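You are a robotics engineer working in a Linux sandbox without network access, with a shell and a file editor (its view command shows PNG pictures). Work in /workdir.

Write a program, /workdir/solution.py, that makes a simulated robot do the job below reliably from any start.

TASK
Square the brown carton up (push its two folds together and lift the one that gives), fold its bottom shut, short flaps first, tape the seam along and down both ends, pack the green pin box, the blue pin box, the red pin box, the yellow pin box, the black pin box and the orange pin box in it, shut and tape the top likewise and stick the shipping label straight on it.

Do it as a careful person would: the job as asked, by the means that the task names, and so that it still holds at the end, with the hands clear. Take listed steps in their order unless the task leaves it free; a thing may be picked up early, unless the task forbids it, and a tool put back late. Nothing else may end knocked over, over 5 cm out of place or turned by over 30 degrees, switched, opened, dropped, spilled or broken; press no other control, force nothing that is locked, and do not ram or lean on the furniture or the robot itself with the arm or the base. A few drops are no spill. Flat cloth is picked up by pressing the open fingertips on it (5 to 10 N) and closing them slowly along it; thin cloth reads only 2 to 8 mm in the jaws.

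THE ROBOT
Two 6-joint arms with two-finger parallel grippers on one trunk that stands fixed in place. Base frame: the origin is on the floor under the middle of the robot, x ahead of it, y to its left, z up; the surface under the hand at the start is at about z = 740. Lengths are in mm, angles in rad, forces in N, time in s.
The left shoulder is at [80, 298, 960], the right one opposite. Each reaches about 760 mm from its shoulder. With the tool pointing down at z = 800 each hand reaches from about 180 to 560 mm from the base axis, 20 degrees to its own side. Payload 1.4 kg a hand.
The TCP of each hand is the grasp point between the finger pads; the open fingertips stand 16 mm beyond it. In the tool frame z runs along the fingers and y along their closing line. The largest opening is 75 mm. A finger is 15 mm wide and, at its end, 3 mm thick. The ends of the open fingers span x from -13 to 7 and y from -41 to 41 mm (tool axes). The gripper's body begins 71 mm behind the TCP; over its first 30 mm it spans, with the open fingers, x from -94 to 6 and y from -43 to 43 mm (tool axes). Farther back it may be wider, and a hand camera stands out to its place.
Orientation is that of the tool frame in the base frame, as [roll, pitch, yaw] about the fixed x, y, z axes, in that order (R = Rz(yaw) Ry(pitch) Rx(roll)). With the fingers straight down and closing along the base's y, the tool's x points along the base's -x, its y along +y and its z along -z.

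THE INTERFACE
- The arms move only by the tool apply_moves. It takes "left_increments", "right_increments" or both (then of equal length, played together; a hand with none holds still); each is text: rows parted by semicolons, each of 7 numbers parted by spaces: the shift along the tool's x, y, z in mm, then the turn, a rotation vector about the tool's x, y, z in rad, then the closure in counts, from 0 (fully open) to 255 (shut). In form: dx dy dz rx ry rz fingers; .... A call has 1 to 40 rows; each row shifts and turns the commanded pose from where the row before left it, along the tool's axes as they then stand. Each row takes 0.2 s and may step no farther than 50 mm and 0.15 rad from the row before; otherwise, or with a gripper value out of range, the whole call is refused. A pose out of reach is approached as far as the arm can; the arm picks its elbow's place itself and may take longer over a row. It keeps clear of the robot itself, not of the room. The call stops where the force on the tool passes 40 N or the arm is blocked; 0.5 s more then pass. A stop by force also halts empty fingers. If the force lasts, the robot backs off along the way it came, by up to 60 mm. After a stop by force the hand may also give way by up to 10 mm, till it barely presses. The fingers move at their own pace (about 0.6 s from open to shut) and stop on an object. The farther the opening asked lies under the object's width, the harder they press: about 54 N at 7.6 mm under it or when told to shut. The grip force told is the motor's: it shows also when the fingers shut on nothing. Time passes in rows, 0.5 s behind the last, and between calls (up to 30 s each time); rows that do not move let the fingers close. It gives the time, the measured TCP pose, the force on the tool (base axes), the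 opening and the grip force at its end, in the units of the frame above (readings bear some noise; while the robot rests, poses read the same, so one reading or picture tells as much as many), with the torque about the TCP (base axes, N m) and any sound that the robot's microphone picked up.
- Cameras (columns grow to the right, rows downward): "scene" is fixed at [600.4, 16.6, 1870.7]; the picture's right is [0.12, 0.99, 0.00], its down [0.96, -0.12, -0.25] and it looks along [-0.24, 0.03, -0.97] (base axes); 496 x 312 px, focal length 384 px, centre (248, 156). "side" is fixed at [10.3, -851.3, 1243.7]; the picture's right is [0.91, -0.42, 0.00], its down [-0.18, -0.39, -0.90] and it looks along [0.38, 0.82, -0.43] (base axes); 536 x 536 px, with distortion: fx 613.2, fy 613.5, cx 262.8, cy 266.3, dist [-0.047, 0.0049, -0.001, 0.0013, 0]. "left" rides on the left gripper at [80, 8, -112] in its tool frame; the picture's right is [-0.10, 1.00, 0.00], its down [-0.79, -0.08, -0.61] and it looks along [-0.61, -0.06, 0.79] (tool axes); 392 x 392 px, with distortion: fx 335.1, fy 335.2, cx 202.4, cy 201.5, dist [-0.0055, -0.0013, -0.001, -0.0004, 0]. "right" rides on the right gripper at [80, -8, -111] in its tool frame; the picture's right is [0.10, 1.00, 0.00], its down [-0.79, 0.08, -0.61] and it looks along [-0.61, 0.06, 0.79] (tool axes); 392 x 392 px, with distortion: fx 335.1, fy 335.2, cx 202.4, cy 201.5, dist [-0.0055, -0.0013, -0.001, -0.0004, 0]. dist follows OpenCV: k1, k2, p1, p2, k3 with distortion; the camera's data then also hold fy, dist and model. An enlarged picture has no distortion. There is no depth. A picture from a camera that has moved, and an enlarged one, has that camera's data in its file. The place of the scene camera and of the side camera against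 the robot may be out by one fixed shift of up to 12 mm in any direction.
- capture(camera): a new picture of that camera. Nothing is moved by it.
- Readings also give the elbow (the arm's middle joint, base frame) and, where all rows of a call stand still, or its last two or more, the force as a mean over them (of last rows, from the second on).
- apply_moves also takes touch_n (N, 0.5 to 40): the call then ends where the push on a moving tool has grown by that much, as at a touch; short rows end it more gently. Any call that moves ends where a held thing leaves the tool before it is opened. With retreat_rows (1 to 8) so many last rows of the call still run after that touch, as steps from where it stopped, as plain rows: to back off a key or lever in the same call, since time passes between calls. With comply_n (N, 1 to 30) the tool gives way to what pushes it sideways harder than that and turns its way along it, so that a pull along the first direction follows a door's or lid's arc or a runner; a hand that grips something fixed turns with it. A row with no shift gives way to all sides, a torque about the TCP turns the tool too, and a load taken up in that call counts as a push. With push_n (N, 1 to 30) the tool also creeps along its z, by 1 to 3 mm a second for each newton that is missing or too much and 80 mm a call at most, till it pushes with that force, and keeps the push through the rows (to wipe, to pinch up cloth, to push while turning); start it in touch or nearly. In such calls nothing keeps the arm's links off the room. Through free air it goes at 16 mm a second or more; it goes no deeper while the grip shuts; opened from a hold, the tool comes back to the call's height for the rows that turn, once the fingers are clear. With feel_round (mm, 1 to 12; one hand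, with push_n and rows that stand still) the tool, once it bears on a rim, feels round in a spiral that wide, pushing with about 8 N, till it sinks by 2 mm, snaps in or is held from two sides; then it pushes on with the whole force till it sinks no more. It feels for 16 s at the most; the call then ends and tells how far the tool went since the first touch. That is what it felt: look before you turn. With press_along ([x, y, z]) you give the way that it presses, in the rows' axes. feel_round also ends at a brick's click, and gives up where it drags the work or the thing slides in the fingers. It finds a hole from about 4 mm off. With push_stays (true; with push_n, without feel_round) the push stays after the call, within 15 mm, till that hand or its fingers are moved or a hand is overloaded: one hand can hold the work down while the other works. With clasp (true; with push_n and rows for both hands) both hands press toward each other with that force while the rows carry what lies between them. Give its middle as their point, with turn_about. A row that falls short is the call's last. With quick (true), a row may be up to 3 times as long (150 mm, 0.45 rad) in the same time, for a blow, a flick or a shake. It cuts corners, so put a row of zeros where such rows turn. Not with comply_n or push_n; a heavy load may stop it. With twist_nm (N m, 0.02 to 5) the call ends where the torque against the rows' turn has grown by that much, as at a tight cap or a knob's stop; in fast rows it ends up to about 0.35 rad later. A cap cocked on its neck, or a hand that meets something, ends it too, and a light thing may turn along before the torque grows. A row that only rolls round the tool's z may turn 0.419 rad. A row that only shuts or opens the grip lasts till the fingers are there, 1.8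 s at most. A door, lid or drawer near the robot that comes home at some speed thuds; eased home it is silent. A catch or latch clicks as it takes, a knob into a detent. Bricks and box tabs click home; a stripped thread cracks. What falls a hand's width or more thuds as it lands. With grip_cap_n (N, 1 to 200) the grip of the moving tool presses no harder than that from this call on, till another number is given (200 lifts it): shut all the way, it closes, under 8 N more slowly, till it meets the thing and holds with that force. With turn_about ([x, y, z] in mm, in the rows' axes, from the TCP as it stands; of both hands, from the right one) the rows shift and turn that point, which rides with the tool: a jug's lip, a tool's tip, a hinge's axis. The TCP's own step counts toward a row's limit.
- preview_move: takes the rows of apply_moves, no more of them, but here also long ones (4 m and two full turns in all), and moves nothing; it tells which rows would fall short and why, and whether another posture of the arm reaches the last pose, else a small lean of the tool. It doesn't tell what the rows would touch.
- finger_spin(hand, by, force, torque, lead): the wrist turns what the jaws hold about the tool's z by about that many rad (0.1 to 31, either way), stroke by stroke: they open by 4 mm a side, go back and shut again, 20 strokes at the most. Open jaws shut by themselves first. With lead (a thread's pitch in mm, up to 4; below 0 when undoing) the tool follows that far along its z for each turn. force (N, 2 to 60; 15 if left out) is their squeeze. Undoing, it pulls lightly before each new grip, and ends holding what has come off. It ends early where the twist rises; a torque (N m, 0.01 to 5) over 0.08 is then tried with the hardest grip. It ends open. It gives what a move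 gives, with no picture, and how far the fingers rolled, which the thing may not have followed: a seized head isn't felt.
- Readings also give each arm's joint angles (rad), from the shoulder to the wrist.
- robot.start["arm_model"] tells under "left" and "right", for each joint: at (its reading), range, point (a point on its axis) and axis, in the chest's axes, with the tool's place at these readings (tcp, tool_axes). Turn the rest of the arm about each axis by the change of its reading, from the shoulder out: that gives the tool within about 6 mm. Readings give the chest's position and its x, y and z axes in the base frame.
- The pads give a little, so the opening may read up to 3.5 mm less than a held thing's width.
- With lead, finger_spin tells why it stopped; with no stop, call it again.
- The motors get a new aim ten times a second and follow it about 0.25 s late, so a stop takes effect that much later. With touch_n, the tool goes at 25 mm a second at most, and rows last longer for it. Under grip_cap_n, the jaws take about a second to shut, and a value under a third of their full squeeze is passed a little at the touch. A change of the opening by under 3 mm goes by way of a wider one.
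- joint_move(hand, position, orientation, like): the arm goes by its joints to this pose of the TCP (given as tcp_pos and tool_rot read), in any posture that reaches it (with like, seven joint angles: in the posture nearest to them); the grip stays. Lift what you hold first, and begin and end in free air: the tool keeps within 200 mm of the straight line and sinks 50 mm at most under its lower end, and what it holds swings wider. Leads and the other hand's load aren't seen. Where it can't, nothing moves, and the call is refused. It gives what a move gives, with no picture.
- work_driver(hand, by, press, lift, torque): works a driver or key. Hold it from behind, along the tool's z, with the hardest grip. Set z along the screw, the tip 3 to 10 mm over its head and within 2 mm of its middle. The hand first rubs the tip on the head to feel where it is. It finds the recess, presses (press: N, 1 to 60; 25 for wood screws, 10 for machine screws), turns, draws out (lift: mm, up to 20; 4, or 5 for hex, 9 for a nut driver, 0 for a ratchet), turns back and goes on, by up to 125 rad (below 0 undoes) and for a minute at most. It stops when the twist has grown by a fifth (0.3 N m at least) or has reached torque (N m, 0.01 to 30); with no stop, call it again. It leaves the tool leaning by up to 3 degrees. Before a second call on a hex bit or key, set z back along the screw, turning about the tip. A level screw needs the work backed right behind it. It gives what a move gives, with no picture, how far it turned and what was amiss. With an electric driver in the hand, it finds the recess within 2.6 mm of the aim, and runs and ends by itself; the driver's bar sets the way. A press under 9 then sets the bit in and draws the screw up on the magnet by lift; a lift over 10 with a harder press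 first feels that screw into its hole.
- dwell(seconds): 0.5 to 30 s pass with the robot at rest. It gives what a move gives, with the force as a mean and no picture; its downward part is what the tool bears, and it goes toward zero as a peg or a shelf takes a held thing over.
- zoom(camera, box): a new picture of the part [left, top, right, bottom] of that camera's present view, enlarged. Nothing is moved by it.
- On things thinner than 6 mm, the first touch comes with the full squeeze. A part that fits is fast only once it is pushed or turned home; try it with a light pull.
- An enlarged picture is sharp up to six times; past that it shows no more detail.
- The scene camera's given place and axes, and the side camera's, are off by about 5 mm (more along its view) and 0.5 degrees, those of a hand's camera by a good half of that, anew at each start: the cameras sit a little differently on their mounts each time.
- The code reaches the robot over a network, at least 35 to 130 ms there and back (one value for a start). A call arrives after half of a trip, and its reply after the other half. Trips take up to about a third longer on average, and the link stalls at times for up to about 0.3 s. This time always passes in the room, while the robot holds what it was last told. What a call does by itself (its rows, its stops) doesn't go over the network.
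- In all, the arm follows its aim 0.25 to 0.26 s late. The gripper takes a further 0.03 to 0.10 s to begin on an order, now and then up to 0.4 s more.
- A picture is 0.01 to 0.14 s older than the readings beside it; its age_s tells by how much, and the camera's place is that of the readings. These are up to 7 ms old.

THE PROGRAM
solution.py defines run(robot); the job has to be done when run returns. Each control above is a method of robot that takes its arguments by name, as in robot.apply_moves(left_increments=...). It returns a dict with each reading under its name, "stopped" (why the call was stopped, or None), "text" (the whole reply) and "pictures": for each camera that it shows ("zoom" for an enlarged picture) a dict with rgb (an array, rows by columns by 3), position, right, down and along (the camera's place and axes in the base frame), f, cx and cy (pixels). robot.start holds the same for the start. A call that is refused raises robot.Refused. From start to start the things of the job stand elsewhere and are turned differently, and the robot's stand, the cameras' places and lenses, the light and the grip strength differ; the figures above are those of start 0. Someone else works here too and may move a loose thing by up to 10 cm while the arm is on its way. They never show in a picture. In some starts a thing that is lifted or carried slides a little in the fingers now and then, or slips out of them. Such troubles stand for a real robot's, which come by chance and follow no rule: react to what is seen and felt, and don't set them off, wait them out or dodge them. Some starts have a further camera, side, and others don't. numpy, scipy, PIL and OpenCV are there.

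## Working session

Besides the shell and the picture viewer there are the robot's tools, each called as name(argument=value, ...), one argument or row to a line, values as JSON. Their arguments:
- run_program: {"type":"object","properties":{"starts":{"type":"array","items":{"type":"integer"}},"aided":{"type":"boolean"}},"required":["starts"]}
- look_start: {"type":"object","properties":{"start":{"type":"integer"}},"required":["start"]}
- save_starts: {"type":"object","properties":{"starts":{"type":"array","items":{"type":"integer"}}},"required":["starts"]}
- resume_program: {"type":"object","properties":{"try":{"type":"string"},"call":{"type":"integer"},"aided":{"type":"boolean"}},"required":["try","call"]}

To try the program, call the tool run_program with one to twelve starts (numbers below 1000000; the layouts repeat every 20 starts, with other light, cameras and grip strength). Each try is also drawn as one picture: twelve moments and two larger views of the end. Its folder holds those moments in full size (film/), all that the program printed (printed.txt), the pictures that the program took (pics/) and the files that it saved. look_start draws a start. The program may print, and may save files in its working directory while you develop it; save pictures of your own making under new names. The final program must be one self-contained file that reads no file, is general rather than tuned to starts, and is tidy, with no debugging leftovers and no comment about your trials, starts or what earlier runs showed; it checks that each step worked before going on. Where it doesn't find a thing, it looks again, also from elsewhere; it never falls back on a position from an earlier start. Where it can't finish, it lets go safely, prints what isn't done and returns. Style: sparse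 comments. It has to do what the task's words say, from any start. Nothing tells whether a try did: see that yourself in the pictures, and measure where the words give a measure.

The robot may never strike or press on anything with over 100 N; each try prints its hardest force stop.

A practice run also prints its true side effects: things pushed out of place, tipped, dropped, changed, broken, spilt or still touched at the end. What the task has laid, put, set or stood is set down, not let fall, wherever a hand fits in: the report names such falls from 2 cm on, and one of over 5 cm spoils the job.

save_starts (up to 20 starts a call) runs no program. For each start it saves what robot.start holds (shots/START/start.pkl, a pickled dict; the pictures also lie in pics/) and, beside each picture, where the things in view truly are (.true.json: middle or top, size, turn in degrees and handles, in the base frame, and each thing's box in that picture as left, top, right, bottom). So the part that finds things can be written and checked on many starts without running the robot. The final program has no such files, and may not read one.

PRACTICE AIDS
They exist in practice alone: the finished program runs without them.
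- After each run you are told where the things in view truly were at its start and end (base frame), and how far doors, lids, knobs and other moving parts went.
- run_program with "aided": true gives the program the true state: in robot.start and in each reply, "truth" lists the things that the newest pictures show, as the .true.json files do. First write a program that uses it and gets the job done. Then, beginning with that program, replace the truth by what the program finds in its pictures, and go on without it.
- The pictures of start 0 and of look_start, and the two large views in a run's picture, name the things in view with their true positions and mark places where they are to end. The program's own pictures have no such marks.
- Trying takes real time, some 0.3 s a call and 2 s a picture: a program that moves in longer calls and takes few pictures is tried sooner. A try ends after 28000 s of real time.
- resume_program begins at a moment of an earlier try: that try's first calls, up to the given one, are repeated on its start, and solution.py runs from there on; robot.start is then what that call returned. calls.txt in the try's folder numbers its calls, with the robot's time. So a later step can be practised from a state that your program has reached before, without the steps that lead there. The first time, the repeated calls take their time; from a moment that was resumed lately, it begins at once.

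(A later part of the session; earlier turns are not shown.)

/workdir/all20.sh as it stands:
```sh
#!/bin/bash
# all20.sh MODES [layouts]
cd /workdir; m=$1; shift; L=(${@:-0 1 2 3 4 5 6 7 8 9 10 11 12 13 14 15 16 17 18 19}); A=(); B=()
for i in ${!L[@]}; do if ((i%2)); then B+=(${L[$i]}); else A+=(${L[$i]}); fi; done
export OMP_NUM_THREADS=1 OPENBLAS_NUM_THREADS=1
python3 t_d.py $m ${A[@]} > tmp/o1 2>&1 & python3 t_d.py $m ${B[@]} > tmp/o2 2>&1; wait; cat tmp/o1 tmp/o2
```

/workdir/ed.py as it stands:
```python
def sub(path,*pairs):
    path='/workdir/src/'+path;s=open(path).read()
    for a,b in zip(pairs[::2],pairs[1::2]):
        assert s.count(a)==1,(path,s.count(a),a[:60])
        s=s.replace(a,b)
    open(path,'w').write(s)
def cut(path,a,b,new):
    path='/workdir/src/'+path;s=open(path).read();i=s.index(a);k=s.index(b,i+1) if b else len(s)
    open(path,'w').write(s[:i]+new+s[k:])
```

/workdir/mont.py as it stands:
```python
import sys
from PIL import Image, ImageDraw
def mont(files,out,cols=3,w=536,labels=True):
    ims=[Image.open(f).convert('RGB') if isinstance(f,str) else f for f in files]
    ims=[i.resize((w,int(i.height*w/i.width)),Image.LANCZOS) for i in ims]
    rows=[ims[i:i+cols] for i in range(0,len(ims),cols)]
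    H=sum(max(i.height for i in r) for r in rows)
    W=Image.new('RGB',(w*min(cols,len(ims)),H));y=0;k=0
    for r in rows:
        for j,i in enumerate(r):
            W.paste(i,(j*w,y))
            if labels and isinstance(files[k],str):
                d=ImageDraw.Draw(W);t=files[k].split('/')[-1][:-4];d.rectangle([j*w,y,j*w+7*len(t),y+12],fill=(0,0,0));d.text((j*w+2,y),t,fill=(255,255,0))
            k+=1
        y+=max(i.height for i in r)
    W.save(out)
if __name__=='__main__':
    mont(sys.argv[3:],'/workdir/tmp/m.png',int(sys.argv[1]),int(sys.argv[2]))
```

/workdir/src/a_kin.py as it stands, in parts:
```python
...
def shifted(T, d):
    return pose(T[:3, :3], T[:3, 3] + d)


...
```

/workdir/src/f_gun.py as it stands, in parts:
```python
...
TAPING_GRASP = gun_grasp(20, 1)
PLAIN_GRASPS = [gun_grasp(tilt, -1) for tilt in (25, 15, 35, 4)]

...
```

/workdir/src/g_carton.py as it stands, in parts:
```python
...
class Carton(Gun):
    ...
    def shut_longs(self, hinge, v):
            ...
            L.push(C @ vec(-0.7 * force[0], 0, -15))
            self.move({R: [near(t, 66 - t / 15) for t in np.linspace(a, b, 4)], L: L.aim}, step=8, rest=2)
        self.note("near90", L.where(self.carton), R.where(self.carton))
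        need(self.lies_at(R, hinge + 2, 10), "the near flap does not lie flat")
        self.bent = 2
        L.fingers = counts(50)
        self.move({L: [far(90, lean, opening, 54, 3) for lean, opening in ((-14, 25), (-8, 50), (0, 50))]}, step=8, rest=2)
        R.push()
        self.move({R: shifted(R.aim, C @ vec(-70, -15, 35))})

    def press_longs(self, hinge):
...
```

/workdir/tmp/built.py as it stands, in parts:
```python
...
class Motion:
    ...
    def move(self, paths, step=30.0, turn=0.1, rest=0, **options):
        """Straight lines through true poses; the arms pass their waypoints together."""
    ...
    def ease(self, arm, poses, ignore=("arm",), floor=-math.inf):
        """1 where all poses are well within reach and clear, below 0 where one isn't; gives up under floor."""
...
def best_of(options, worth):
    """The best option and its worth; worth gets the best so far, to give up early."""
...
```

```bash
cd /workdir; cut -c1-230 runs/057_start2/log.txt; for k in 0 1 4 7 10 15 17; do echo == $k; grep -E "GAVE|failed|STOP|SOUND|TEXT" runs/057_start$k/log.txt | cut -c1-200; sed -n '/CHECKPOINT square/,$p' runs/057_start$k/log.txt | grep -E "way [35]|locate|creased" | cut -c1-170; done; python3 mont.py 3 520 runs/057_start2/s*.png
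```

```text
CHECKPOINT calibrate call 30 t 39.8
59s #36 above 1.00 True 
   STOP 37 stopped in row 4 (right hand): the force on the tool changed by as muc [0.0, -0.1, -0.7] [0.3, 0.0, -0.4]
62s #39 failed the hand met something over the tape gun C[334, 56, 742] yaw-86 tilt0 backW=178 gun[341, -330, 769] yaw1 tilt0 box[253, 223, 755]t0 box[357, 432, 755]t0 box[356, 272, 755]t0 box[234, 397, 755]t0 box[459, 279, 755]t0
79s #51 above 1.00 True 
   STOP 52 stopped in row 4 (right hand): the force on the tool changed by as muc [-0.3, 0.1, -0.3] [0.4, -0.1, 0.3]
82s #54 failed the hand met something over the tape gun C[334, 56, 742] yaw-86 tilt0 backW=178 gun[341, -330, 769] yaw1 tilt0 box[253, 223, 755]t0 box[357, 432, 755]t0 box[356, 272, 755]t0 box[234, 397, 755]t0 box[459, 279, 755]t0
92s #63 above 1.00 True 
   STOP 64 stopped in row 4 (right hand): the force on the tool changed by as muc [-0.2, 0.1, -0.5] [-0.1, -0.9, -0.1]
95s #66 failed the hand met something over the tape gun C[334, 56, 742] yaw-86 tilt0 backW=178 gun[341, -330, 769] yaw1 tilt0 box[253, 223, 755]t0 box[357, 432, 755]t0 box[356, 272, 755]t0 box[234, 397, 755]t0 box[459, 279, 755]t0
107s #76 above 1.00 True 
   STOP 87 stopped in row 4 (right hand): the force on the tool passed its limit  [0.6, 0.5, -0.1] [0.8, 1.1, 2.0]
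124s #89 failed stopped in row 4 (right hand): the force on the tool passed its limit at 40 N (the reading C[334, 56, 742] yaw-86 tilt0 gun[202, -472, 776] yaw37 tilt10 box[253, 223, 755]t0 box[357, 432, 755]t0 box[356, 272, 755]t
GAVE UP in park_gun stopped in row 4 (right hand): the force on the tool passed its limit at 40 N (the readings are from after the stop); the commanded pose is now the measured one
124s #91 failed end C[334, 56, 742] yaw-86 tilt0 gun[202, -472, 776] yaw37 tilt10 box[253, 223, 755]t0 box[357, 432, 755]t0 box[356, 272, 755]t0 box[234, 397, 755]t0 box[459, 279, 755]t0 box[470, 378, 755]t0
== 0
185s #109 way 3 2.60 [-3.9 -1.2 2.3] [-1.9 -1.0 -2.2] C[278, -2, 872] yaw-89 tilt65 backW=104 bbf=-4 leftW=76 rightW=76
188s #113 way 5 2.60 [-3.8 -1.0 2.9] [-2.0 -0.1 -2.2] C[271, -23, 877] yaw-90 tilt89 backW=104 bbf=-5 leftW=76 rightW=76
198s #121 locate 0 (0.45) 13.00 <352,-42,740|0.2> from <345,-40,740|0.0> C[273, -21, 869] yaw-90 tilt90 rightW=76
221s #134 locate 0 (0.37) 1.00 <345,-39,740|-0.3> from <345,-40,740|0.0> C[265, -34, 869] yaw-90 tilt90
236s #144 creased 8.30 8.80 C[265, -38, 869] yaw-90 tilt90 lbf=172 rbf=171
242s #148 locate 0 (0.42,0.21) 0.00 <344,-40,740|-1.2> from <345,-39,740|-0.3> C[265, -38, 869] yaw-90 tilt90 rbf=95
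== 1
168s #104 way 3 2.70 [-3.4 -1.0 4.9] [-2.1 -0.5 -2.7] C[271, 10, 875] yaw-90 tilt68 backW=104 leftW=76 rightW=76
170s #108 way 5 2.70 [-3.8 -3.8 4.4] [-1.7 0.3 -1.2] C[268, -28, 879] yaw-89 tilt91 backW=104 leftW=76 rightW=76
180s #116 locate 0 (0.49) 14.00 <345,-35,740|1.2> from <341,-40,740|0.0> C[273, -22, 869] yaw-89 tilt90 rightW=76
201s #128 locate 0 (0.46) -1.00 <339,-40,740|-0.1> from <341,-40,740|0.0> C[264, -46, 869] yaw-89 tilt90
215s #137 creased 7.90 8.30 C[263, -46, 869] yaw-89 tilt90 lbf=172 rbf=171
222s #141 locate 0 (0.45,0.27) 0.00 <339,-42,740|-0.2> from <339,-40,740|-0.1> C[264, -47, 869] yaw-89 tilt90 rbf=95
== 4
199s #115 way 3 2.60 [-0.4 -1.1 0.6] [-2.2 1.4 -2.2] C[271, -27, 862] yaw-89 tilt61 backW=103 bbf=-8 leftW=77 rightW=77
202s #119 way 5 2.60 [-3.1 1.0 -0.1] [-0.6 2.0 -1.3] C[253, -33, 869] yaw-90 tilt85 backW=104 bbf=-8 leftW=76 rightW=76
213s #127 locate 0 (0.34) 15.00 <335,-46,740|0.1> from <321,-40,740|0.0> C[248, -32, 869] yaw-90 tilt90 gun[204, -520, 769] yaw35 tilt0 rightW=75
237s #140 locate 0 (0.34) -1.00 <325,-36,740|1.3> from <321,-40,740|0.0> C[241, -49, 869] yaw-88 tilt90 gun[204, -520, 769] yaw35 tilt0
253s #150 creased 8.50 9.10 C[240, -45, 869] yaw-87 tilt90 lbf=172 rbf=170
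260s #154 locate 0 (0.39,0.20) 0.00 <329,-37,740|1.2> from <325,-36,740|1.3> C[241, -45, 869] yaw-87 tilt90 gun[204, -520, 769] yaw35 tilt0 rbf=96
== 7
197s #118 way 3 2.50 [-3.5 1.0 1.7] [-2.3 1.2 -2.2] C[270, -33, 872] yaw-91 tilt64 backW=99 bbf=-5 leftW=81 rightW=81
200s #122 way 5 2.50 [-4.2 2.5 1.5] [-3.3 2.3 -2.7] C[263, -40, 876] yaw-90 tilt87 backW=99 bbf=-6 leftW=81 rightW=81
211s #130 locate 0 (0.43) 11.00 <346,-52,740|-0.1> from <335,-40,740|0.0> C[265, -40, 869] yaw-90 tilt90 gun[528, -536, 769] yaw-105 tilt0 rightW=78
235s #142 locate 0 (0.35) 2.00 <339,-37,740|-0.3> from <335,-40,740|0.0> C[259, -37, 869] yaw-90 tilt90 gun[528, -536, 769] yaw-105 tilt0 rightW=88
250s #152 creased 8.50 8.10 C[259, -35, 869] yaw-90 tilt90 lbf=172 rbf=172
257s #156 locate 0 (0.42,0.20) 0.00 <339,-33,740|-0.4> from <339,-37,740|-0.3> C[259, -35, 869] yaw-90 tilt90 gun[528, -536, 769] yaw-105 tilt0 rbf=96
== 10
   STOP 187 stopped in row 1 (left hand): the held thing left the tool; the comman [0.7, 0.1, 1.6] [-1.2, 0.2, 1.4]
   STOP 188 stopped in row 2 (left hand): the held thing left the tool; the comman [-0.3, 0.8, 1.3] [0.2, -1.2, 0.2]
243s #153 way 3 2.80 [3.1 -2.6 0.9] [-0.5 1.0 -0.8] C[275, -27, 858] yaw-92 tilt61 backW=102 bbf=-8 leftW=78 rightW=78
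246s #157 way 5 2.80 [0.1 -0.3 0.0] [-2.0 1.5 -1.4] C[261, -24, 869] yaw-91 tilt86 backW=102 bbf=-7 leftW=78 rightW=78
256s #165 locate 0 (0.33) 14.00 <340,-46,740|-0.4> from <335,-40,740|0.0> C[261, -24, 869] yaw-90 tilt90 rightW=76
256s #166 locate 0 (0.33,0.33) 13.00 <341,-46,740|-0.4> from <335,-40,740|0.0> C[261, -24, 869] yaw-90 tilt90 rightW=76
280s #179 locate 0 (0.39) 0.00 <336,-38,740|1.3> from <335,-40,740|0.0> C[254, -39, 869] yaw-88 tilt90
296s #189 creased 12.40 7.70 C[251, -34, 869] yaw-87 tilt90 lbf=170 rbf=172
304s #195 locate 0 (0.41,0.29) 0.00 <329,-35,740|0.6> from <336,-38,740|1.3> C[251, -33, 869] yaw-87 tilt90 rbf=98 rightW=88
== 15
   STOP 147 stopped in row 1 (left hand): the held thing left the tool; the comman [1.0, 0.2, 0.0] [0.4, -1.1, -0.1]
184s #116 way 3 2.70 [-0.3 -1.2 2.9] [-0.8 -0.8 -1.7] C[280, -50, 850] yaw-89 tilt59 backW=100 bbf=-11 leftW=80 rightW=80
186s #120 way 5 2.70 [-9.4 7.8 -3.3] [-1.7 1.0 0.0] C[270, -30, 869] yaw-91 tilt85 backW=100 bbf=-7 leftW=80 rightW=80
197s #128 locate 0 (0.41) 11.00 <341,-47,740|-0.4> from <335,-40,740|0.0> C[260, -27, 869] yaw-91 tilt90 gun[254, -542, 769] yaw34 tilt0 rightW=80
218s #140 locate 0 (0.43) 0.00 <335,-40,740|1.9> from <335,-40,740|0.0> C[252, -39, 869] yaw-88 tilt90 gun[254, -542, 769] yaw34 tilt0
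233s #149 creased 7.80 8.10 C[251, -39, 869] yaw-88 tilt90 lbf=172 rbf=172
241s #155 locate 0 (0.44,0.34) 0.00 <333,-41,740|1.1> from <335,-40,740|1.9> C[251, -39, 869] yaw-88 tilt90 gun[254, -542, 769] yaw34 tilt0 rbf=96
== 17
   STOP 140 stopped in row 1 (right hand): the held thing left the tool; the comma [0.1, 0.5, 1.7] [0.4, 1.0, -0.1]
   STOP 141 stopped in row 2 (right hand): the held thing left the tool; the comma [-0.1, 0.5, -0.4] [0.5, 0.8, 1.0]
190s #107 way 3 2.70 [-2.2 -3.8 7.8] [-2.1 -0.8 -3.1] C[336, 3, 875] yaw-89 tilt68 backW=104 leftW=76 rightW=76
193s #111 way 5 2.70 [-4.7 -7.9 5.0] [-0.9 -0.7 -1.2] C[336, -13, 881] yaw-89 tilt91 backW=104 leftW=76 rightW=76
203s #119 locate 0 (0.45) 14.00 <418,-37,740|-0.2> from <407,-40,740|0.0> C[336, -10, 869] yaw-90 tilt90 gun[381, -392, 769] yaw45 tilt0
226s #132 locate 0 (0.46) 0.00 <409,-37,740|0.1> from <407,-40,740|0.0> C[324, -31, 869] yaw-90 tilt90 gun[381, -392, 769] yaw45 tilt0
241s #142 creased 8.30 12.20 C[325, -34, 869] yaw-89 tilt90 lbf=172 rbf=165
249s #148 locate 0 (0.40,0.22) 0.00 <410,-40,740|0.8> from <409,-37,740|0.1> C[325, -34, 869] yaw-89 tilt90 gun[381, -392, 769] yaw45 tilt0
```

View /workdir/tmp/m.png

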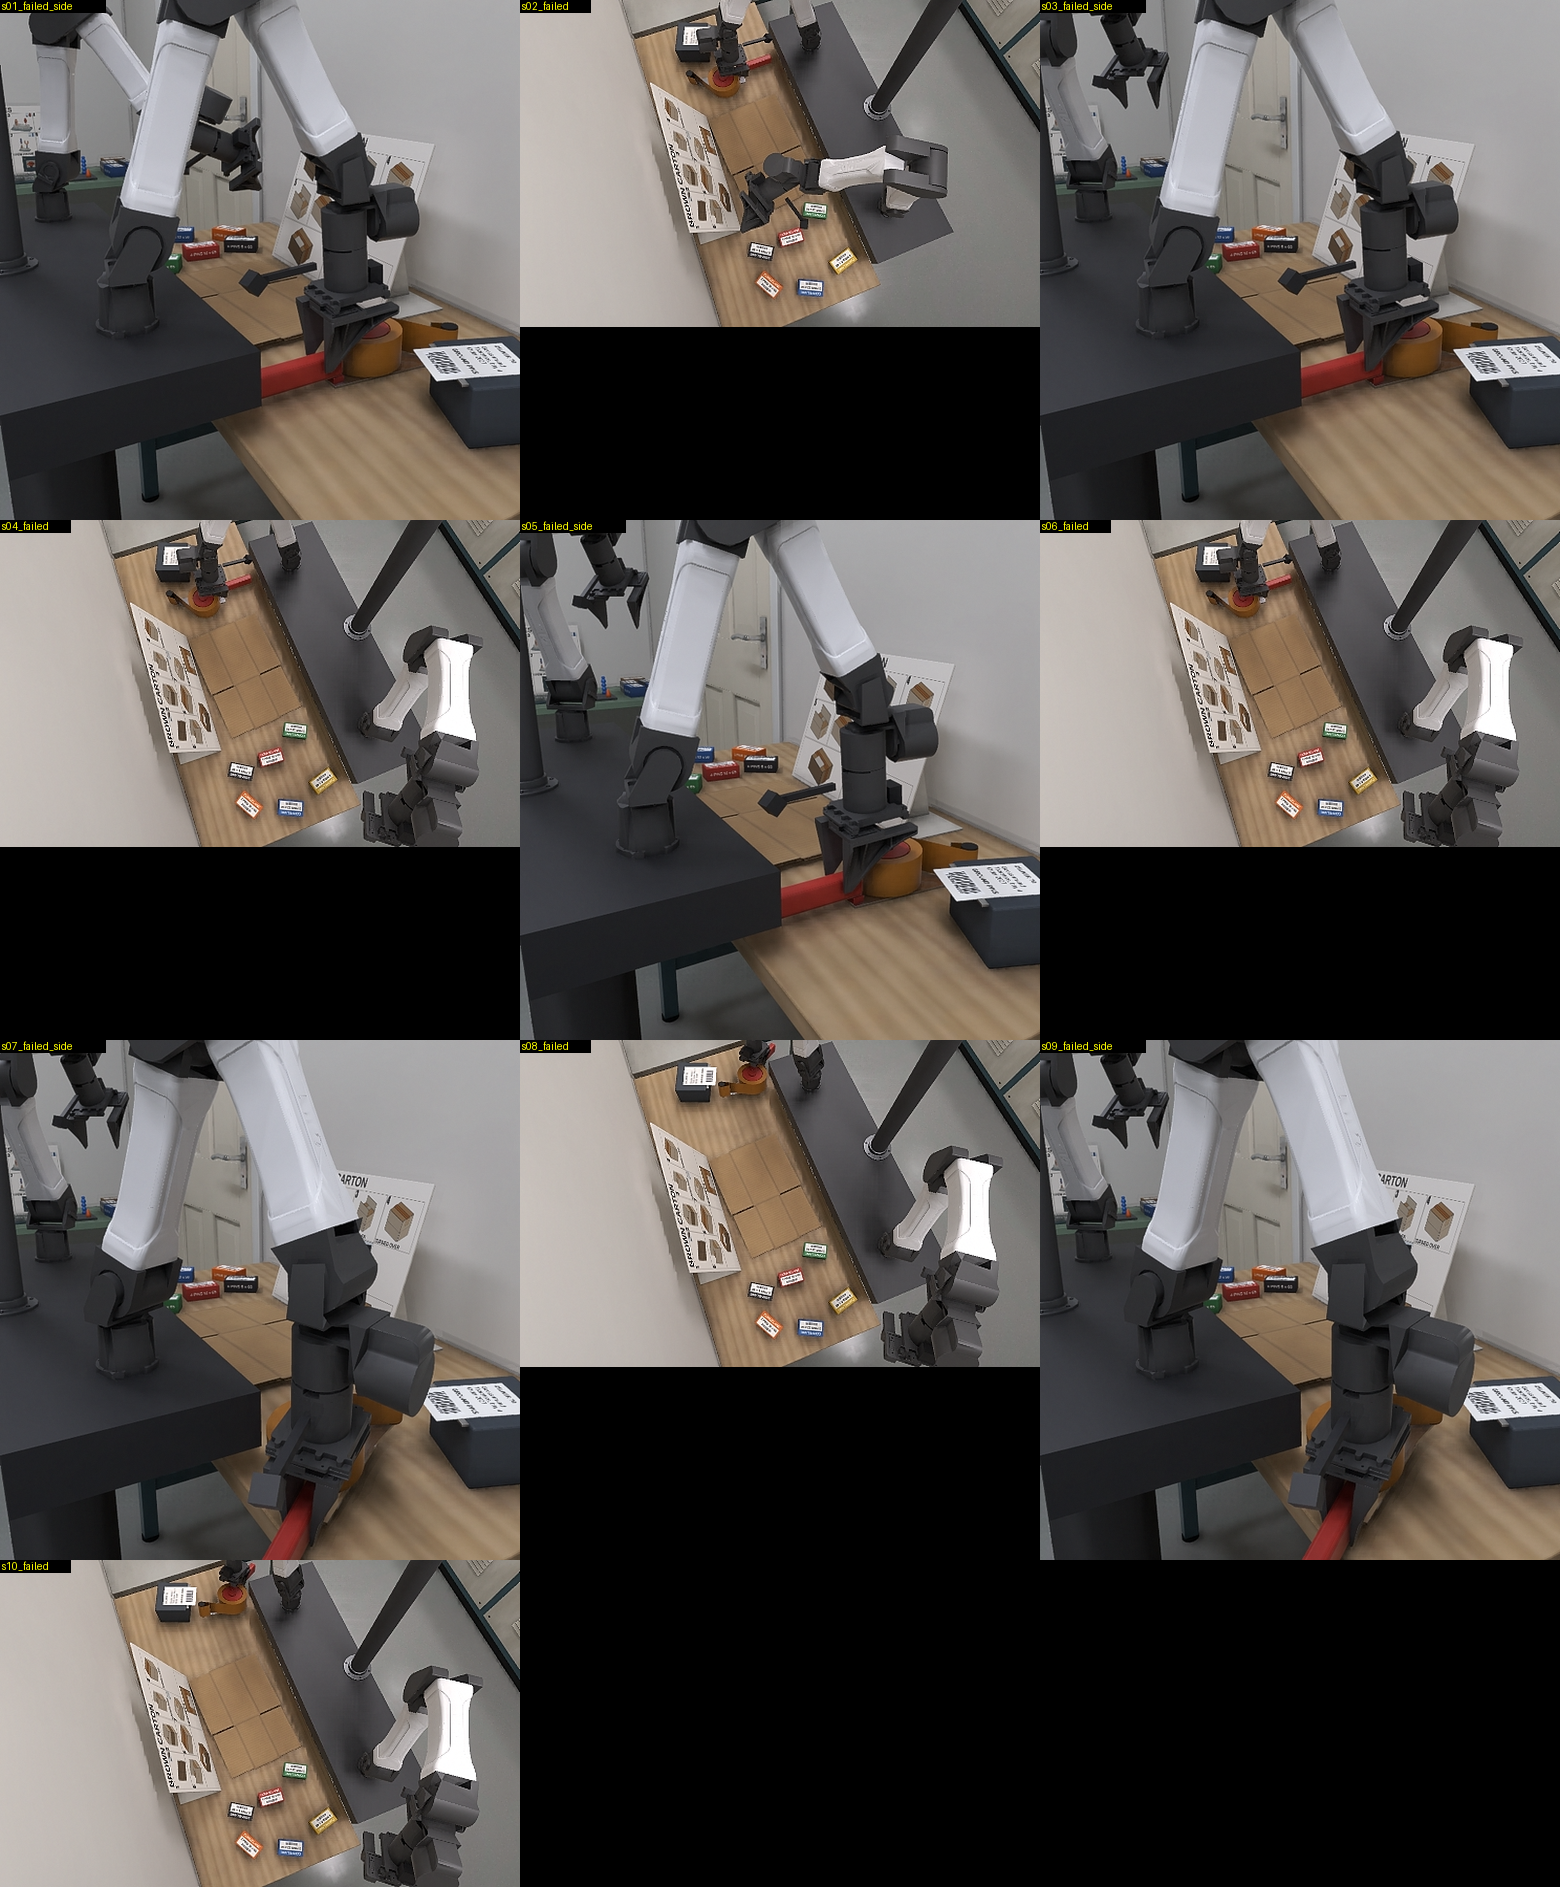

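```bash
cd /workdir && cat > tmp/e.py <<'EOF'
from ed import *
sub('f_gun.py','for tilt in (25, 15, 35, 4)]','for tilt in (25, 16, 35)]')
EOF
PYTHONPATH=. python3 tmp/e.py; (time ./all20.sh bupt) 2>&1 | cut -c1-330; cat src/h_tape.py
```

```text
0 [588.7  40.3] <380,-110,740|39.0>
   seal_bottom 166s cpu4 arms=32@end_strip:115/21,32 r:gun=-6@take_gun:113
   seal_top 186s cpu4 arms=-15@shut_top:577/24,27 l:table=2@tape:130 r:gun=-6@take_gun:113
2 [475. -18.] <341,-157,740|27.1>
   move_gun 22s cpu0 r:label=3@lay_gun:124
   seal_bottom 160s cpu4 arms=27@end_strip:112/23,32 r:label=-3@take_gun:118
   seal_top 184s cpu5 arms=-8@shut_top:577/24,27 r:label=0@take_gun:118 r:gun=-6@take_gun:113
4 [471.  -64.9] <337,-160,740|26.0>
   seal_bottom 161s cpu4 arms=11@end_strip:112/16,32 r:gun=-6@lay_gun:130
   stand_upright 81s cpu6 l:green=3@carry:262
   pack 251s cpu5 l:own=-0@take_box:63
   seal_top 187s cpu5 arms=-8@shut_top:577/24,27 r:own=0@shut_longs:602 mr=0.02@shut_longs:602/j3
6 [ 487.4 -137.2] <353,-146,740|30.6>
   seal_bottom 167s cpu5 arms=27@end_strip:112/23,32
   seal_top 183s cpu5 arms=-8@shut_top:577/24,27
8 [595.   32.8] <380,-110,740|39.0>
   seal_bottom 166s cpu3 arms=32@end_strip:115/21,32 r:gun=-6@take_gun:113
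   seal_top 183s cpu3 arms=-8@shut_top:577/24,27 l:table=2@tape:130 r:gun=-6@lay_gun:130
10 [487.  -98.2] <353,-147,740|30.4>
   seal_bottom 165s cpu3 arms=27@end_strip:112/23,32 r:gun=-6@take_gun:113
   seal_top 183s cpu3 arms=-8@shut_top:577/24,27
12 [540.4  82.7] <380,-110,740|39.0>
   seal_bottom 166s cpu2 arms=32@end_strip:115/21,32 mr=0.05@lay_gun:123/j4 r:gun=-6@take_gun:113
   seal_top 183s cpu3 arms=-15@shut_top:577/24,27 r:gun=-6@take_gun:113
14 [490.  -37.1] <356,-144,740|31.3>
   seal_bottom 162s cpu2 arms=27@end_strip:112/23,32
   seal_top 181s cpu3 arms=-8@shut_top:577/24,27
16 [580.    4.4] <380,-110,740|39.0>
   move_gun 24s cpu0 r:feeder=-3@take_gun:118
   seal_bottom 168s cpu3 arms=32@end_strip:115/21,32 r:gun=-6@take_gun:113
   seal_top 188s cpu3 arms=-15@shut_top:577/24,27 l:table=2@tape:130 r:gun=-6@take_gun:113
18 [591.2 -87.9] <380,-110,740|39.0>
   seal_bottom 170s cpu2 arms=32@end_strip:115/21,32 r:gun=-6@take_gun:113
   seal_top 185s cpu3 arms=-15@shut_top:577/24,27 l:table=2@tape:130 r:gun=-6@take_gun:113
1 [583.    5.1] <380,-110,740|39.0>
   seal_bottom 165s cpu3 arms=32@end_strip:115/21,32 r:gun=-6@take_gun:113
   seal_top 183s cpu3 arms=-15@shut_top:577/24,27 r:gun=-6@take_gun:113
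3 [545.2  28.6] <380,-110,740|39.0>
   seal_bottom 166s cpu3 arms=32@end_strip:115/21,32 r:gun=-6@take_gun:113
   seal_top 182s cpu4 arms=-15@shut_top:577/24,27 r:gun=-6@take_gun:113
5 [544.4  31.5] <380,-110,740|39.0>
   seal_bottom 166s cpu3 arms=32@end_strip:115/21,32 r:gun=-6@take_gun:113
   seal_top 182s cpu3 arms=-15@shut_top:577/24,27 r:gun=-6@take_gun:113
7 [535.  -88.7] <380,-110,740|39.0>
   seal_bottom 169s cpu3 arms=32@end_strip:115/21,32 r:gun=-6@lay_gun:130
   seal_top 181s cpu4 arms=-15@shut_top:577/24,27 r:gun=-6@take_gun:113
9 [471.6  79.2] <338,-160,740|26.2>
   move_gun 26s cpu0 r:own=-3@take_gun:111
   seal_bottom 162s cpu3 arms=11@end_strip:112/16,32 mr=0.03@lay_gun:123/j4 r:gun=-6@take_gun:113
   seal_top 183s cpu4 arms=-8@shut_top:577/24,27 r:own=-1@shut_longs:602 mr=0.04@shut_longs:602/j3 r:gun=-6@lay_gun:130
11 [580.  -43.5] <380,-110,740|39.0>
   move_gun 22s cpu0 r:wall=-14@take_gun:118
   seal_bottom 166s cpu3 arms=32@end_strip:115/21,32 r:gun=-6@take_gun:113
   seal_top 185s cpu4 arms=-15@shut_top:577/24,27 l:table=2@tape:130 r:gun=-6@take_gun:113
13 [520.   82.2] <380,-110,740|39.0>
   seal_bottom 165s cpu3 arms=32@end_strip:115/21,32 r:gun=-6@take_gun:113
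   seal_top 184s cpu4 arms=-15@shut_top:577/24,27 r:gun=-6@take_gun:113
15 [ 491.4 -119.7] <357,-142,740|31.8>
   seal_bottom 170s cpu3 arms=27@end_strip:112/23,32
   seal_top 190s cpu3 arms=-8@shut_top:577/24,27 r:gun=-6@lay_gun:130
17 [651.6 -32.2] <422,-80,740|47.0>
   seal_bottom 163s cpu3 r:gun=-6@lay_gun:130
   seal_top 187s cpu3 arms=-15@shut_top:577/24,27 r:gun=-6@take_gun:113
19 [580.   65.9] <380,-110,740|39.0>
   seal_bottom 166s cpu3 arms=32@end_strip:115/21,32 r:gun=-6@take_gun:113
   seal_top 183s cpu3 arms=-15@shut_top:577/24,27 r:gun=-6@take_gun:113

real	3m27.790s
user	6m38.583s
sys	0m0.402s


TAIL, END_LEAN = 52.0, 52.0
ON_WALL, ON_TOP, IN_AIR = vec(0.5, 0, 0.6), vec(0.5, 0.6, 0), vec(0.6, 0.6, 0.6)


class Taping(Carton):
    def gun_on(self, top, s, h, lean):
        """The tool with the gun's roller s along the seam and h over the top, the handle leaning forward."""
        lean = rad(lean)
        nose, back = -(Z * math.cos(lean) + Y * math.sin(lean)), Z * math.sin(lean) - Y * math.cos(lean)
        return self.carton @ pose(np.column_stack([nose, back, np.cross(nose, back)]), [0, s, top + h]) @ self.grasp

    def roll(self, s, h, lean, force=(0, 0), free=IN_AIR, **options):
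        """Moves the roller, pressing along and up; what it lags by in the free directions is added to the next move."""
        R, C, roller = self.R, self.carton, inv(self.grasp)[:3, 3]
        R.push(C[:3, :3] @ vec(0, *force), roller)
        self.move({R: shifted(self.gun_on(self.top, s, h, lean), C[:3, :3] @ self.lag)}, **{"step": 6, **options})
        place = R.where(C, roller) - self.top * Z
        self.lag = np.clip(self.lag + free * (vec(0, s, h) - place), -14, 14)
        self.note("roll", s, h, place, self.lag, self.heard.count("rip"))
        return place

    def pinning(self, poses):
        """Where the left fingertips can press on the far flap while the gun passes these poses."""
        L, R = self.L, self.R
        passing = np.vstack([R.balls(R.ik(T)) for T in poses])
        passing[np.arange(len(passing)) % (len(passing) // len(poses)) > 27, 3] -= 30

        def hand(option, up=0.0):
            v, inward, along, turn = option
            return self.carton @ tip([62, v, self.top + up], vec(-inward, -along, -1), rz(rad(turn)) @ Y)

        def worth(option, floor):
            value = min(1.0, min(L.margin(hand(option, up)) for up in (0, 30)) / 0.12)
            if value > floor:
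                value = min(value, (between(L.balls(L.ik(hand(option))), passing) - 15) / 45)
            return min(value, self.ease(L, [hand(option, up) for up in (0, 34)], ("arm", "carton"), floor)) if value > floor else value

        option, ease = best_of(itertools.product((20, -20, 55, -60, 90), (0.5, 0.8, 1.1, 1.5, 1.9), (0.4, 0.8, 0, 1.3, -0.3),
                                                 (0, 45, -45, -90, 90)), worth)
        self.note("clasp", option, ease)
        return hand(option), hand(option, 30)

    def pin(self):
        """The left hand makes way for the gun and holds the carton down by its far edge."""
        L = self.L
        L.push()
        self.move({L: shifted(L.aim, self.carton[:3, :3] @ vec(0, 15, 22))}, step=12)
        L.fingers = 255
        pin, over = self.pinning([self.gun_on(self.top, *e) for e in (
            (-55, 12, 14), (0, 12, 20), (50, 12, 32), (105, 12, END_LEAN), (128, 5, END_LEAN), (128, -TAIL, END_LEAN),
            (133, -TAIL, 36))])
        self.travel({L: over})
        self.move({L: pin}, step=10)
        L.push(-22 * Z)
        self.move({L: pin}, rest=2)

    def start_strip(self):
        """Feels for the top, then lays tape up the right end wall and onto the seam. Corners are passed unloaded."""
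        R = self.R
        self.lag = np.zeros(3)
        R.push()
        self.travel({R: self.gun_on(self.top, -92, 45, 12)})
        self.move({R: self.gun_on(self.top, -92, 26, 12)})
        self.settle(R)
        self.roll(-92, 12, 12, (0, -1.5), ON_TOP, step=4, rest=1)
        above = self.roll(-92, 12, 12, (0, -2), ON_TOP, rest=1)[2] - 11.5
        need(abs(above) < 12, "the roller did not meet the flaps")
        self.grasp = shifted(self.grasp, -above * X)
        for s, h in ((-100, 28), (-145, 20), (-145, -TAIL)):
            self.roll(s, h, 12, step=14, free=IN_AIR * (h < 0))
        self.heard = ""
        self.roll(-127, -TAIL, 12, free=ON_WALL)
        self.lag[1] = 0
        wall = self.roll(-125, -TAIL, 12, (6.5, 0), ON_WALL, rest=3)[1]
        self.carton = shifted(self.carton, (wall + 123.5) * self.carton[:3, 1])
        self.roll(-125, -38, 12, (6.5, 1.5), ON_WALL, step=4)
        self.heard = self.heard.replace("snap", "")
        for h in (-25, -13):
            self.roll(-125, h, 12, (6.5, 1.5), ON_WALL, step=4)
        self.note("wall")
        for s, h, force, free in ((-125, -13, (3, 0.7), ON_WALL), (-125, -13, (0.3, 0), ON_WALL), (-124, 6, (0, 0), ON_WALL),
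                                  (-114, 15, (0, 0), IN_AIR), (-104, 15, (0, 0), IN_AIR)):
            self.roll(s, h, 12, force, free)
        self.lag[2] = 0
        self.roll(-104, 12, 12, (0, -2), ON_TOP)
        self.roll(-104, 12, 12, (0, -6.5), ON_TOP, rest=2)
        for s in (-80, -55):
            self.roll(s, 12, 12, (1, -6.5), ON_TOP)
        need("snap" not in self.heard and self.heard.count("rip") > 2, "the tape did not take")

    def end_strip(self):
        """Runs on along the seam and down the left end wall, and tips the blade onto the tape."""
        for s, lean in ((-15, 18), (25, 26), (55, 38), (80, 50), (93, END_LEAN), (103, END_LEAN)):
            self.roll(s, 12, lean, (0.9, -6.5), ON_TOP, step=7)
        self.note("laid")
        for s, h, force, free in ((103, 12, (0.4, -3), ON_TOP), (103, 12, (0, -0.3), ON_TOP), (120, 12, (0, 0), ON_TOP),
                                  (130, 2, (0, 0), IN_AIR), (130, -10, (0, 0), IN_AIR)):
            self.roll(s, h, END_LEAN, force, free)
        self.lag[1] = 0
        self.roll(127, -10, END_LEAN, (-2, 0), ON_WALL)
        self.roll(127, -10, END_LEAN, (-6.5, 0), ON_WALL, rest=2)
        for h in (-26, -42):
            self.roll(127, h, END_LEAN, (-6.5, -1.3), ON_WALL, step=4)
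        whole = "snap" not in self.heard and self.heard.count("rip") > 10
        self.heard = ""
        self.roll(127, -TAIL - 2, END_LEAN, (-6.5, -1.3), ON_WALL, step=4)
        self.note("down")
        for lean in (42, 36, 30):
            if "snap" not in self.heard or lean == 42:
                self.roll(127, -TAIL, lean, (-4, 0), ON_WALL, turn=0.05, rest=2)
        whole &= "snap" in self.heard
        self.roll(138, -TAIL, 36)
        self.roll(150, -10, 22, step=14)
        self.roll(150, 60, 5, step=20)
        self.R.push()
        self.note("ended", whole)
        need(whole, "the tape did not come off in one piece")

    def tape(self, top):
        """The left hand is holding both long flaps down."""
        L, self.top = self.L, top
        self.persist(lambda _: self.take_gun([TAPING_GRASP]), 4, [self.R])
        self.start_strip()
        self.note("started")
        self.pin()
        self.end_strip()
        L.push()
        self.move({L: shifted(L.aim, 30 * Z)})
        self.park(L)

    def seal(self, hinge, v, shape, shut):
        """Shuts the flaps and tapes them; after a mishap it goes on from the flaps that are bent by then."""
        self.bent = 0

        def step(_):
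            if not self.bent:
                self.draw_to(self.work_spot, shape)
                shut()
                self.check_shut(hinge)
            else:
                self.locate(ajar_edges(hinge))
                if max(np.divide(gap_between(self.carton, self.work_spot), (22, rad(9)))) > 1:
                    self.slide_to(self.work_spot, hinge - 30)
                    self.locate(ajar_edges(hinge))
                if self.bent == 1:
                    self.shut_longs(hinge, v)
                    self.check_shut(hinge)
                else:
                    self.press_longs(hinge)
            self.tape(hinge + 3)

        self.persist(step, 5)
        self.put_gun_down()

    def seal_bottom(self):
        self.seal(HINGE_INVERTED, 40, CREASED, self.shut_bottom)

    def seal_top(self):
        self.seal(HINGE_UPRIGHT, 85, UPRIGHT_OPEN, self.shut_top)
```

```bash
cd /workdir && grep -h TEXT runs/053_start*/log.txt | cut -c1-220 | head; cat > tmp/e.py <<'EOF'
from ed import *
sub('g_carton.py','''        self.move({R: shifted(R.aim, C @ vec(-70, -15, 35))})
''','''        ways_out = [shifted(R.aim, C @ vec(*d)) for d in ((-70, -15, 35), (-55, -40, 45), (-35, -60, 50))]
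        self.move({R: best_of(ways_out, lambda T, _: min(0.5, self.ease(R, [T], ("arm", "carton"))))[0]})
''')
EOF
PYTHONPATH=. python3 tmp/e.py; ./all20.sh t 4 9 | cut -c1-250; ./all20.sh l | cut -c1-250 | grep -v "^[0-9]" ; cat src/j_label.py src/i_pack.py
```

```text
   TEXT 119 right hand out of reach, approached as far as the arm can: row 1 (row 1: the arm can't take that pose from this posture; short by 0.0 mm and 0.052 rad)
   TEXT 355 left hand out of reach, approached as far as the arm can: row 1 (row 1: the arm can't take that pose from this posture; short by 0.0 mm and 0.07 rad)
   TEXT 37 right hand out of reach, approached as far as the arm can: row 4 (row 4: the arm would meet the robot's body; short by 9.0 mm and 0.0 rad)
   TEXT 38 right hand out of reach, approached as far as the arm can: row 1 (row 1: the arm would meet the robot's body; short by 8.0 mm and 0.0 rad)
   TEXT 39 right hand out of reach, approached as far as the arm can: row 1 (row 1: the arm would meet the robot's body; short by 8.0 mm and 0.0 rad)
   TEXT 212 right hand out of reach, approached as far as the arm can: row 1 (row 1: the arm would meet the robot's body; short by 3.0 mm and 0.0 rad)
   TEXT 213 right hand out of reach, approached as far as the arm can: row 1 (row 1: the arm would meet the robot's body; short by 17.0 mm and 0.105 rad)
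   TEXT 214 right hand out of reach, approached as far as the arm can: row 1 (row 1: the arm would meet the robot's body; short by 11.0 mm and 0.07 rad)
   TEXT 215 right hand out of reach, approached as far as the arm can: row 1 (row 1: the arm would meet the robot's body; short by 5.0 mm and 0.0 rad)
   TEXT 216 right hand out of reach, approached as far as the arm can: row 1 (row 1: the arm would meet the robot's body; short by 6.0 mm and 0.0 rad)
4 [471.  -64.9] <337,-160,740|26.0>
   seal_top 182s cpu5 arms=-15@shut_top:577/24,27 r:own=0@shut_longs:602 mr=0.02@shut_longs:602/j3 r:gun=-6@take_gun:113
9 [471.6  79.2] <338,-160,740|26.2>
   move_gun 26s cpu0 r:own=-3@take_gun:111
   seal_top 178s cpu5 arms=-15@shut_top:577/24,27 r:own=-1@shut_longs:602 mr=0.04@shut_longs:602/j3 r:gun=-6@take_gun:113
   stick_label 66s cpu1 r:label=-4@take_label:47
   move_gun 22s cpu1 r:label=3@lay_gun:124
   stick_label 69s cpu1 r:label=-4@take_label:47
   stick_label 69s cpu1 r:label=-4@take_label:47
   stick_label 68s cpu1 r:label=-7@take_label:47
   stick_label 70s cpu1 r:label=-4@take_label:47
   stick_label 69s cpu1 r:label=-7@take_label:47
   stick_label 66s cpu1 r:label=-4@take_label:47
   stick_label 67s cpu1 r:label=-4@take_label:47
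   move_gun 24s cpu0 r:feeder=-3@take_gun:118
   ready_label 44s cpu2 r:feeder=1@lay_gun:126
   stick_label 69s cpu1 r:label=-7@take_label:47
   stick_label 69s cpu1 r:label=-7@take_label:47
   stick_label 67s cpu1 r:label=-7@take_label:47
   stick_label 68s cpu2 r:label=-4@take_label:47
   stick_label 68s cpu1 r:label=-4@take_label:47
   stick_label 67s cpu1 r:label=-7@take_label:47
   move_gun 26s cpu1 r:own=-3@take_gun:111
   stick_label 68s cpu2 mr=0.00@lay_label:89/j4 r:label=-3@take_label:47 r:carton=3@lay_label:88
   return_gun 26s cpu1 r:own=-3@lay_gun:128
   move_gun 22s cpu0 r:wall=-14@take_gun:118
   stick_label 68s cpu2 r:label=-4@take_label:47
   return_gun 22s cpu1 r:wall=-14@lay_gun:126
   stick_label 69s cpu1 r:label=-4@take_label:47
   stick_label 69s cpu1 r:label=-7@take_label:47
   stick_label 67s cpu1 r:label=-4@take_label:47
   stick_label 67s cpu1 r:label=-4@take_label:47


LABEL_ACROSS, LAYING_PITCH = -34.0, 28
LABEL_BALLS = np.array([[x, 0, z, 22] for x in (-20, 20) for z in (45, 90)], float)


def label_hand(frame, y, z, pitch, swing):
    """The fingers one above the other, pitched down along the label's length and swung within its plane."""
    R = rx(-rad(pitch)) @ rz(rad(swing))
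    return frame @ tip([0.7 * swing, y, z], R @ Y, -R @ X)


def peeling(label, pitch, swing):
    at_end = label_hand(label, -43, -4, pitch, swing)
    return [at_end @ pose(None, -back * Z) for back in (40, 22, 0)] + [
        label_hand(label, y, z, pitch, swing) for y, z in ((-38, 6), (-46, 20), (-52, 55), (-45, 115))]


class Labelling(Packing):
    def look_for_label(self):
        middle = self.label[:3, 3]
        self.park(self.R)
        self.set_label(self.seek("label", find_label, middle, (160, 160), [self.scene_view(middle, 220)]))

    def label_pinch(self):
        """The pitch and swing with which the right hand best gets at the label, and how easily."""
        def worth(option, floor):
            cost = (option[0] - 45) / 50 + abs(option[1]) / 60
            return min(0.7, self.ease(self.R, peeling(self.label, *option), ("arm", "label", "feeder"), floor + cost)) - cost

        self.R.fingers = counts(30)
        return best_of(itertools.product((45, 52, 60), (0, 8, -8, 15, -15, 22)), worth)

    def take_label(self):
        """Pinches the end that juts out of the feeder and peels the label off."""
        R = self.R
        self.look_for_label()
        (pitch, swing), ease = self.label_pinch()
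        self.note("clasp", pitch, swing, ease)
        poses = peeling(self.label, pitch, swing)
        self.travel({R: poses[0]})
        self.move({R: poses[1]})
        self.settle(R)
        self.move({R: poses[2]}, step=8)
        self.settle(R, tolerance=1.2)
        self.note("at end", R.where(self.label), R.force)
        self.move({R: poses[3]}, step=4)
        self.grip(R, 0)
        self.note("pinched", R.where(self.label), R.force, R.gap)
        self.move({R: poses[4:]}, step=7)
        R.held = LABEL_BALLS
        return swing

    def on_label(self, top, v, z):
        return top @ tip([0, v, z], vec(0, -0.6, -1), Y)

    def dab(self, top, *places):
        """Presses the label on with the left fingertips; wiping would drag it."""
        L = self.L
        L.fingers = counts(40)
        if L.where(top)[2] > 20:
            self.travel({L: self.on_label(top, places[0], 50)})
            self.settle(L)
        for v in places:
            L.push()
            self.move({L: [self.on_label(top, y, z) for y, z in ((L.where(top)[1], 16), (v, 16), (v, 4))]}, step=12)
            L.push(-7 * Z)
            self.move({L: self.on_label(top, v, 2)}, rest=2)

    def lay_label(self, top, swing):
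        """Lays the free end on first; the left fingers hold it down while the right ones let go."""
        R = self.R

        def right(*places):
            return [label_hand(top, y, z, LAYING_PITCH, swing) for y, z in places]

        self.travel({R: right((-20, 110))[0]})
        feeder = self.label[:3, 3]
        need(find_label(self.scene_view(feeder, 220), feeder, (100, 100)) is None, "the label stayed on its feeder")
        self.move({R: right((-18, 80))})
        self.settle(R)
        self.move({R: right((-18, 58), (-28, 36), (-36, 18), (-40, 9))}, step=5, rest=2)
        R.held = None
        self.note("lying", R.where(top), R.force)
        self.dab(top, 42, 24, 8)
        self.note("pressed", self.L.where(top))
        self.grip(R, 10)
        self.move({R: right((-62, 10), (-90, 12), (-130, 60))}, step=6)
        self.move({R: right((-165, 115))})

    def label_on(self, top):
        score, label = fit_edges([self.scene_view(top[:3, 3], 160)], LABEL_EDGES, top, 30, spread_of(12, 1), 0.8)
        self.note("label", score, inv(top) @ label)
        return label if score > 0.42 else None

    def ready_label(self):
        self.persist(lambda _: (self.locate(UPRIGHT_SHUT), self.slide_to(self.middle_spot, 65)))
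        self.look_for_label()
        parked, ease = self.gun, self.label_pinch()[1]
        self.set_gun(self.gun_home)
        in_the_way = self.label_pinch()[1] > ease + 0.15
        self.set_gun(parked)
        if in_the_way:
            self.return_gun()

    def stick_label(self):
        def place():
            self.locate(UPRIGHT_SHUT)
            return self.carton @ pose(None, [LABEL_ACROSS, 0, HINGE_UPRIGHT + 3])

        def step(attempt):
            top = place()
            lying = self.label_on(top) if attempt else None
            if lying is None:
                self.lay_label(top, self.take_label())
                self.dab(top, -6, -20, -34, -48)
            else:
                self.dab(lying, *(np.linspace(42, -46, 6) + 2 * attempt))
            self.L.push()
            self.move({self.L: shifted(self.L.aim, 45 * Z)})
            self.note("wiped")

        self.persist(step, 4)
        del self.blocks["label"]
        top = place()
        lying = self.label_on(top)
        need(lying is not None and gap_between(top, lying)[1] < rad(6), "the label does not lie straight on the carton")

    def return_gun(self):
        if self.gun_home is not None and max(np.divide(gap_between(self.gun, self.gun_home), (35, 0.2))) > 1:
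            self.move_gun(self.gun_home)


BOX_WIDTH, BOX_WEIGHT = 43.0, 2.3
BOX_BALLS = np.array([[-18, 0, -15, 24], [18, 0, -15, 24]], float)
# The fingertips' way into the carton (along, height, the hand's lean): gripper and camera only just pass the rim.
ENTRY = [(-5, 213, 20), (5, 125, 5), (6, 80, 0)]
# A place in the carton: the grasp (lean, the box's middle from the fingers) and the rest of the way.
FAR = (18, -24), [(-13, 62, 0), (-24, 48, 8), (-39, 32, 18), (-41, 18, 18)]
NEAR = (-8, 26), [(10, 58, -8), (11, 17, -8)]
UPPER = (0, 0), [(-12, 62, 0), (-9, 48, 0)]
UPPER_FAR = (18, 24), [(-13, 66, 0), (-25, 60, 8), (-39, 57, 18), (-40, 48, 18)]
LAYERS = [[[FAR], [NEAR]], [[UPPER, UPPER_FAR]]]


def box_grasp(lean, offset, sideways=0.0):
    """The tool in the frame of a box's lid; the camera is toward that frame's x."""
    return tip([-offset, 0, -19], rx(rad(sideways)) @ ry(rad(lean)) @ -Z, X)


class Packing(Taping):
    def look_for_box(self, name):
        """From the scene camera, then with the left hand from above; updates every box that is seen."""
        middle = self.boxes[name][:3, 3] if name in self.boxes else vec(*self.on_table(-130, 330), TABLE + 30)
        self.park(self.L)
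        for attempt in range(4):
            view = self.view_from(self.L, middle, 200 + 70 * attempt) if attempt else self.scene_view(middle, 200)
            found = find_boxes(view, middle, (150 + 40 * attempt,) * 2)
            for other, (_, box) in found.items():
                if other not in self.packed:
                    self.set_box(other, box)
            if name in found:
                return
        raise Failed(f"the {name} pin box was not found")

    def pick_ease(self, name, box, H, floor=-math.inf):
        T = box @ H
        return self.ease(self.L, [T, shifted(T, 50 * Z)], ("arm", "table", name), floor)

    def pick_for(self, name, box, grasps):
        """The best of these grasps, and the box's frame turned to suit it."""
        self.L.fingers = counts(58)
        return best_of(itertools.product((box, box @ level(0, 0, 0, math.pi)), grasps),
                       lambda o, floor: self.pick_ease(name, *o, floor))

    def take_box(self, name, box, H):
        L, label = self.L, self.boxes[name] @ level(0, -6.5, 0)
        L.fingers = counts(60)
        self.travel({L: shifted(box @ H, 45 * Z)})
        self.settle(L)
        view = self.hand_view(L)
        score, seen = fit_edges([view], BOX_EDGES, label, 14, spread_of(8, 2), 0.8)
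        self.note("boxseen", score, inv(label) @ seen, view)
        need(score > 0.4, f"the {name} pin box is not where it was")
        box = seen @ inv(label) @ box
        T = box @ H
        need(not self.move({L: [shifted(T, 28 * Z), T]}, step=15, touch_n=15), f"the hand met something over the {name} pin box")
        self.settle(L, tries=1)
        self.grip(L, 0)
        need(self.holds(L, BOX_WIDTH + 3, 6.5), f"the {name} pin box was missed")
        self.blocks.pop(name, None)
        self.carried = name, box, H
        L.held, L.loads["weight"] = placed(inv(H), BOX_BALLS), (BOX_WEIGHT * Z, inv(H)[:3, 3])
        self.move({L: shifted(T, 50 * Z)}, step=20)
        self.note("gripped", name, L.gap)
        need(self.holds(L, BOX_WIDTH), f"the {name} pin box slipped from the fingers")

    def let_go_box(self):
        L = self.L
        L.loads, L.held, self.carried = {}, None, None
        self.move({L: L.aim}, rest=1)
        self.grip(L, 51)

    def withdraw(self, *arms):
        """A box that is still in the hand goes back where it was."""
        L = self.L
        if L in arms and self.carried and self.holds(L, BOX_WIDTH):
            L.last = None
            succeeds(self.move, {L: shifted(L.now, max(20, TABLE + 225 - L.now[2, 3]) * Z)})
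            succeeds(self.set_down, *self.carried)
        self.carried = None
        super().withdraw(*arms)

    def set_down(self, name, place, H):
        L, T = self.L, place @ H
        self.travel({L: shifted(T, 50 * Z)})
        self.move({L: shifted(T, 12 * Z)}, step=15)
        self.settle(L, tries=2)
        self.move({L: T}, step=5)
        self.let_go_box()
        self.set_box(name, place)
        self.move({L: shifted(T, 50 * Z)})

    def restage(self, name, grasps):
        """Moves a box to a free place on the table where one of these grasps can take it."""
        leans = [box_grasp(lean, offset, sideways) for sideways in (0, 12, -12, 22, -22) for offset in (0, 25, -25)
                 for lean in (15, 0, 30, 45, -15)]
        (box, H), ease = self.pick_for(name, self.boxes[name], leans)
        others = self.things(("table", name)) + [block(self.packing_spot, -130, 130, -160, 160, 0, 200)]

        def worth(place, floor):
            value = min(1.0, (outside(placed(place, BOX_BALLS), others) - 10) / 25,
                        self.inside_table(place[None, :3, 3]) / 50)
            for G in (H, grasps[0]):
                if value > floor:
                    value = min(value, self.pick_ease(name, place, G, floor))
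            return value

        spots = [self.on_table(x, y) for y in range(480, 200, -35) for x in range(-290, 60, 35)]
        place, room = best_of([level(x, y, TABLE + 30, math.atan2(300 - y, 60 - x) + rad(turn))
                               for turn in (0, 40, -40, 80, -80) for x, y in spots], worth)
        self.note("clasp", "restage", name, ease, room)
        self.take_box(name, box, H)
        self.set_down(name, place, H)

    def clear_work_spot(self):
        for name in list(self.boxes):
            zones = [block(self.packing_spot, -83, 83, -113, 113, 0, 200), block(self.middle_spot, -90, 90, -140, 140, 0, 200)]
            if outside(placed(self.boxes[name], BOX_BALLS), zones) < 25:
                self.persist(lambda _: (self.look_for_box(name), self.restage(name, [box_grasp(*NEAR[0])])))

    def put_in(self, across, grasp, stations):
        L = self.L
        way = [self.carton @ tip([across * np.interp(z, [80, 213], [1, 0.5]), v, z],
                                 ry(-across / 600) @ rx(-rad(lean)) @ -Z, Y) for v, z, lean in ENTRY + stations]
        self.travel({L: way[0]})
        self.settle(L)
        try:
            self.move({L: way[1:3]}, step=20)
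            self.settle(L, tolerance=2.5, tries=1)
            self.move({L: way[3:]}, step=6, turn=0.05, touch_n=15)
            off = at(inv(self.carton) @ way[-1], TIP) - L.where(self.carton)
            self.note("put", off, L.force)
            need(abs(off).max() < 11, "the pin box does not go into its place")
            self.let_go_box()
        finally:
            above = [T for T in way if T[2, 3] > L.now[2, 3] + 4]
            succeeds(self.move, {L: above[::-1] or way[:1]}, 20)

    def pack_box(self, name, free):
        options = [(slot, *way) for slot in free for way in slot[1]]
        grasps = [box_grasp(*o[1]) for o in options]
        for again in (False, True):
            self.look_for_box(name)
            (box, H), ease = self.pick_for(name, self.boxes[name], grasps)
            if ease > 0.15 or again:
                break
            self.restage(name, grasps)
        slot, grasp, stations = next(o for o, G in zip(options, grasps) if G is H)
        self.locate(UPRIGHT_OPEN)
        self.take_box(name, box, H)
        self.put_in(slot[0], grasp, stations)
        free.remove(slot)
        self.packed.append(name)

    def pack(self):
        self.draw_to(self.packing_spot, UPRIGHT_OPEN)
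        names = iter(COLOURS)
        for layer in LAYERS:
            free = [(across, ways) for ways in layer for across in (30, -30)]
            for _, name in zip(list(free), names):
                self.persist(lambda _: self.pack_box(name, free), 4)
```

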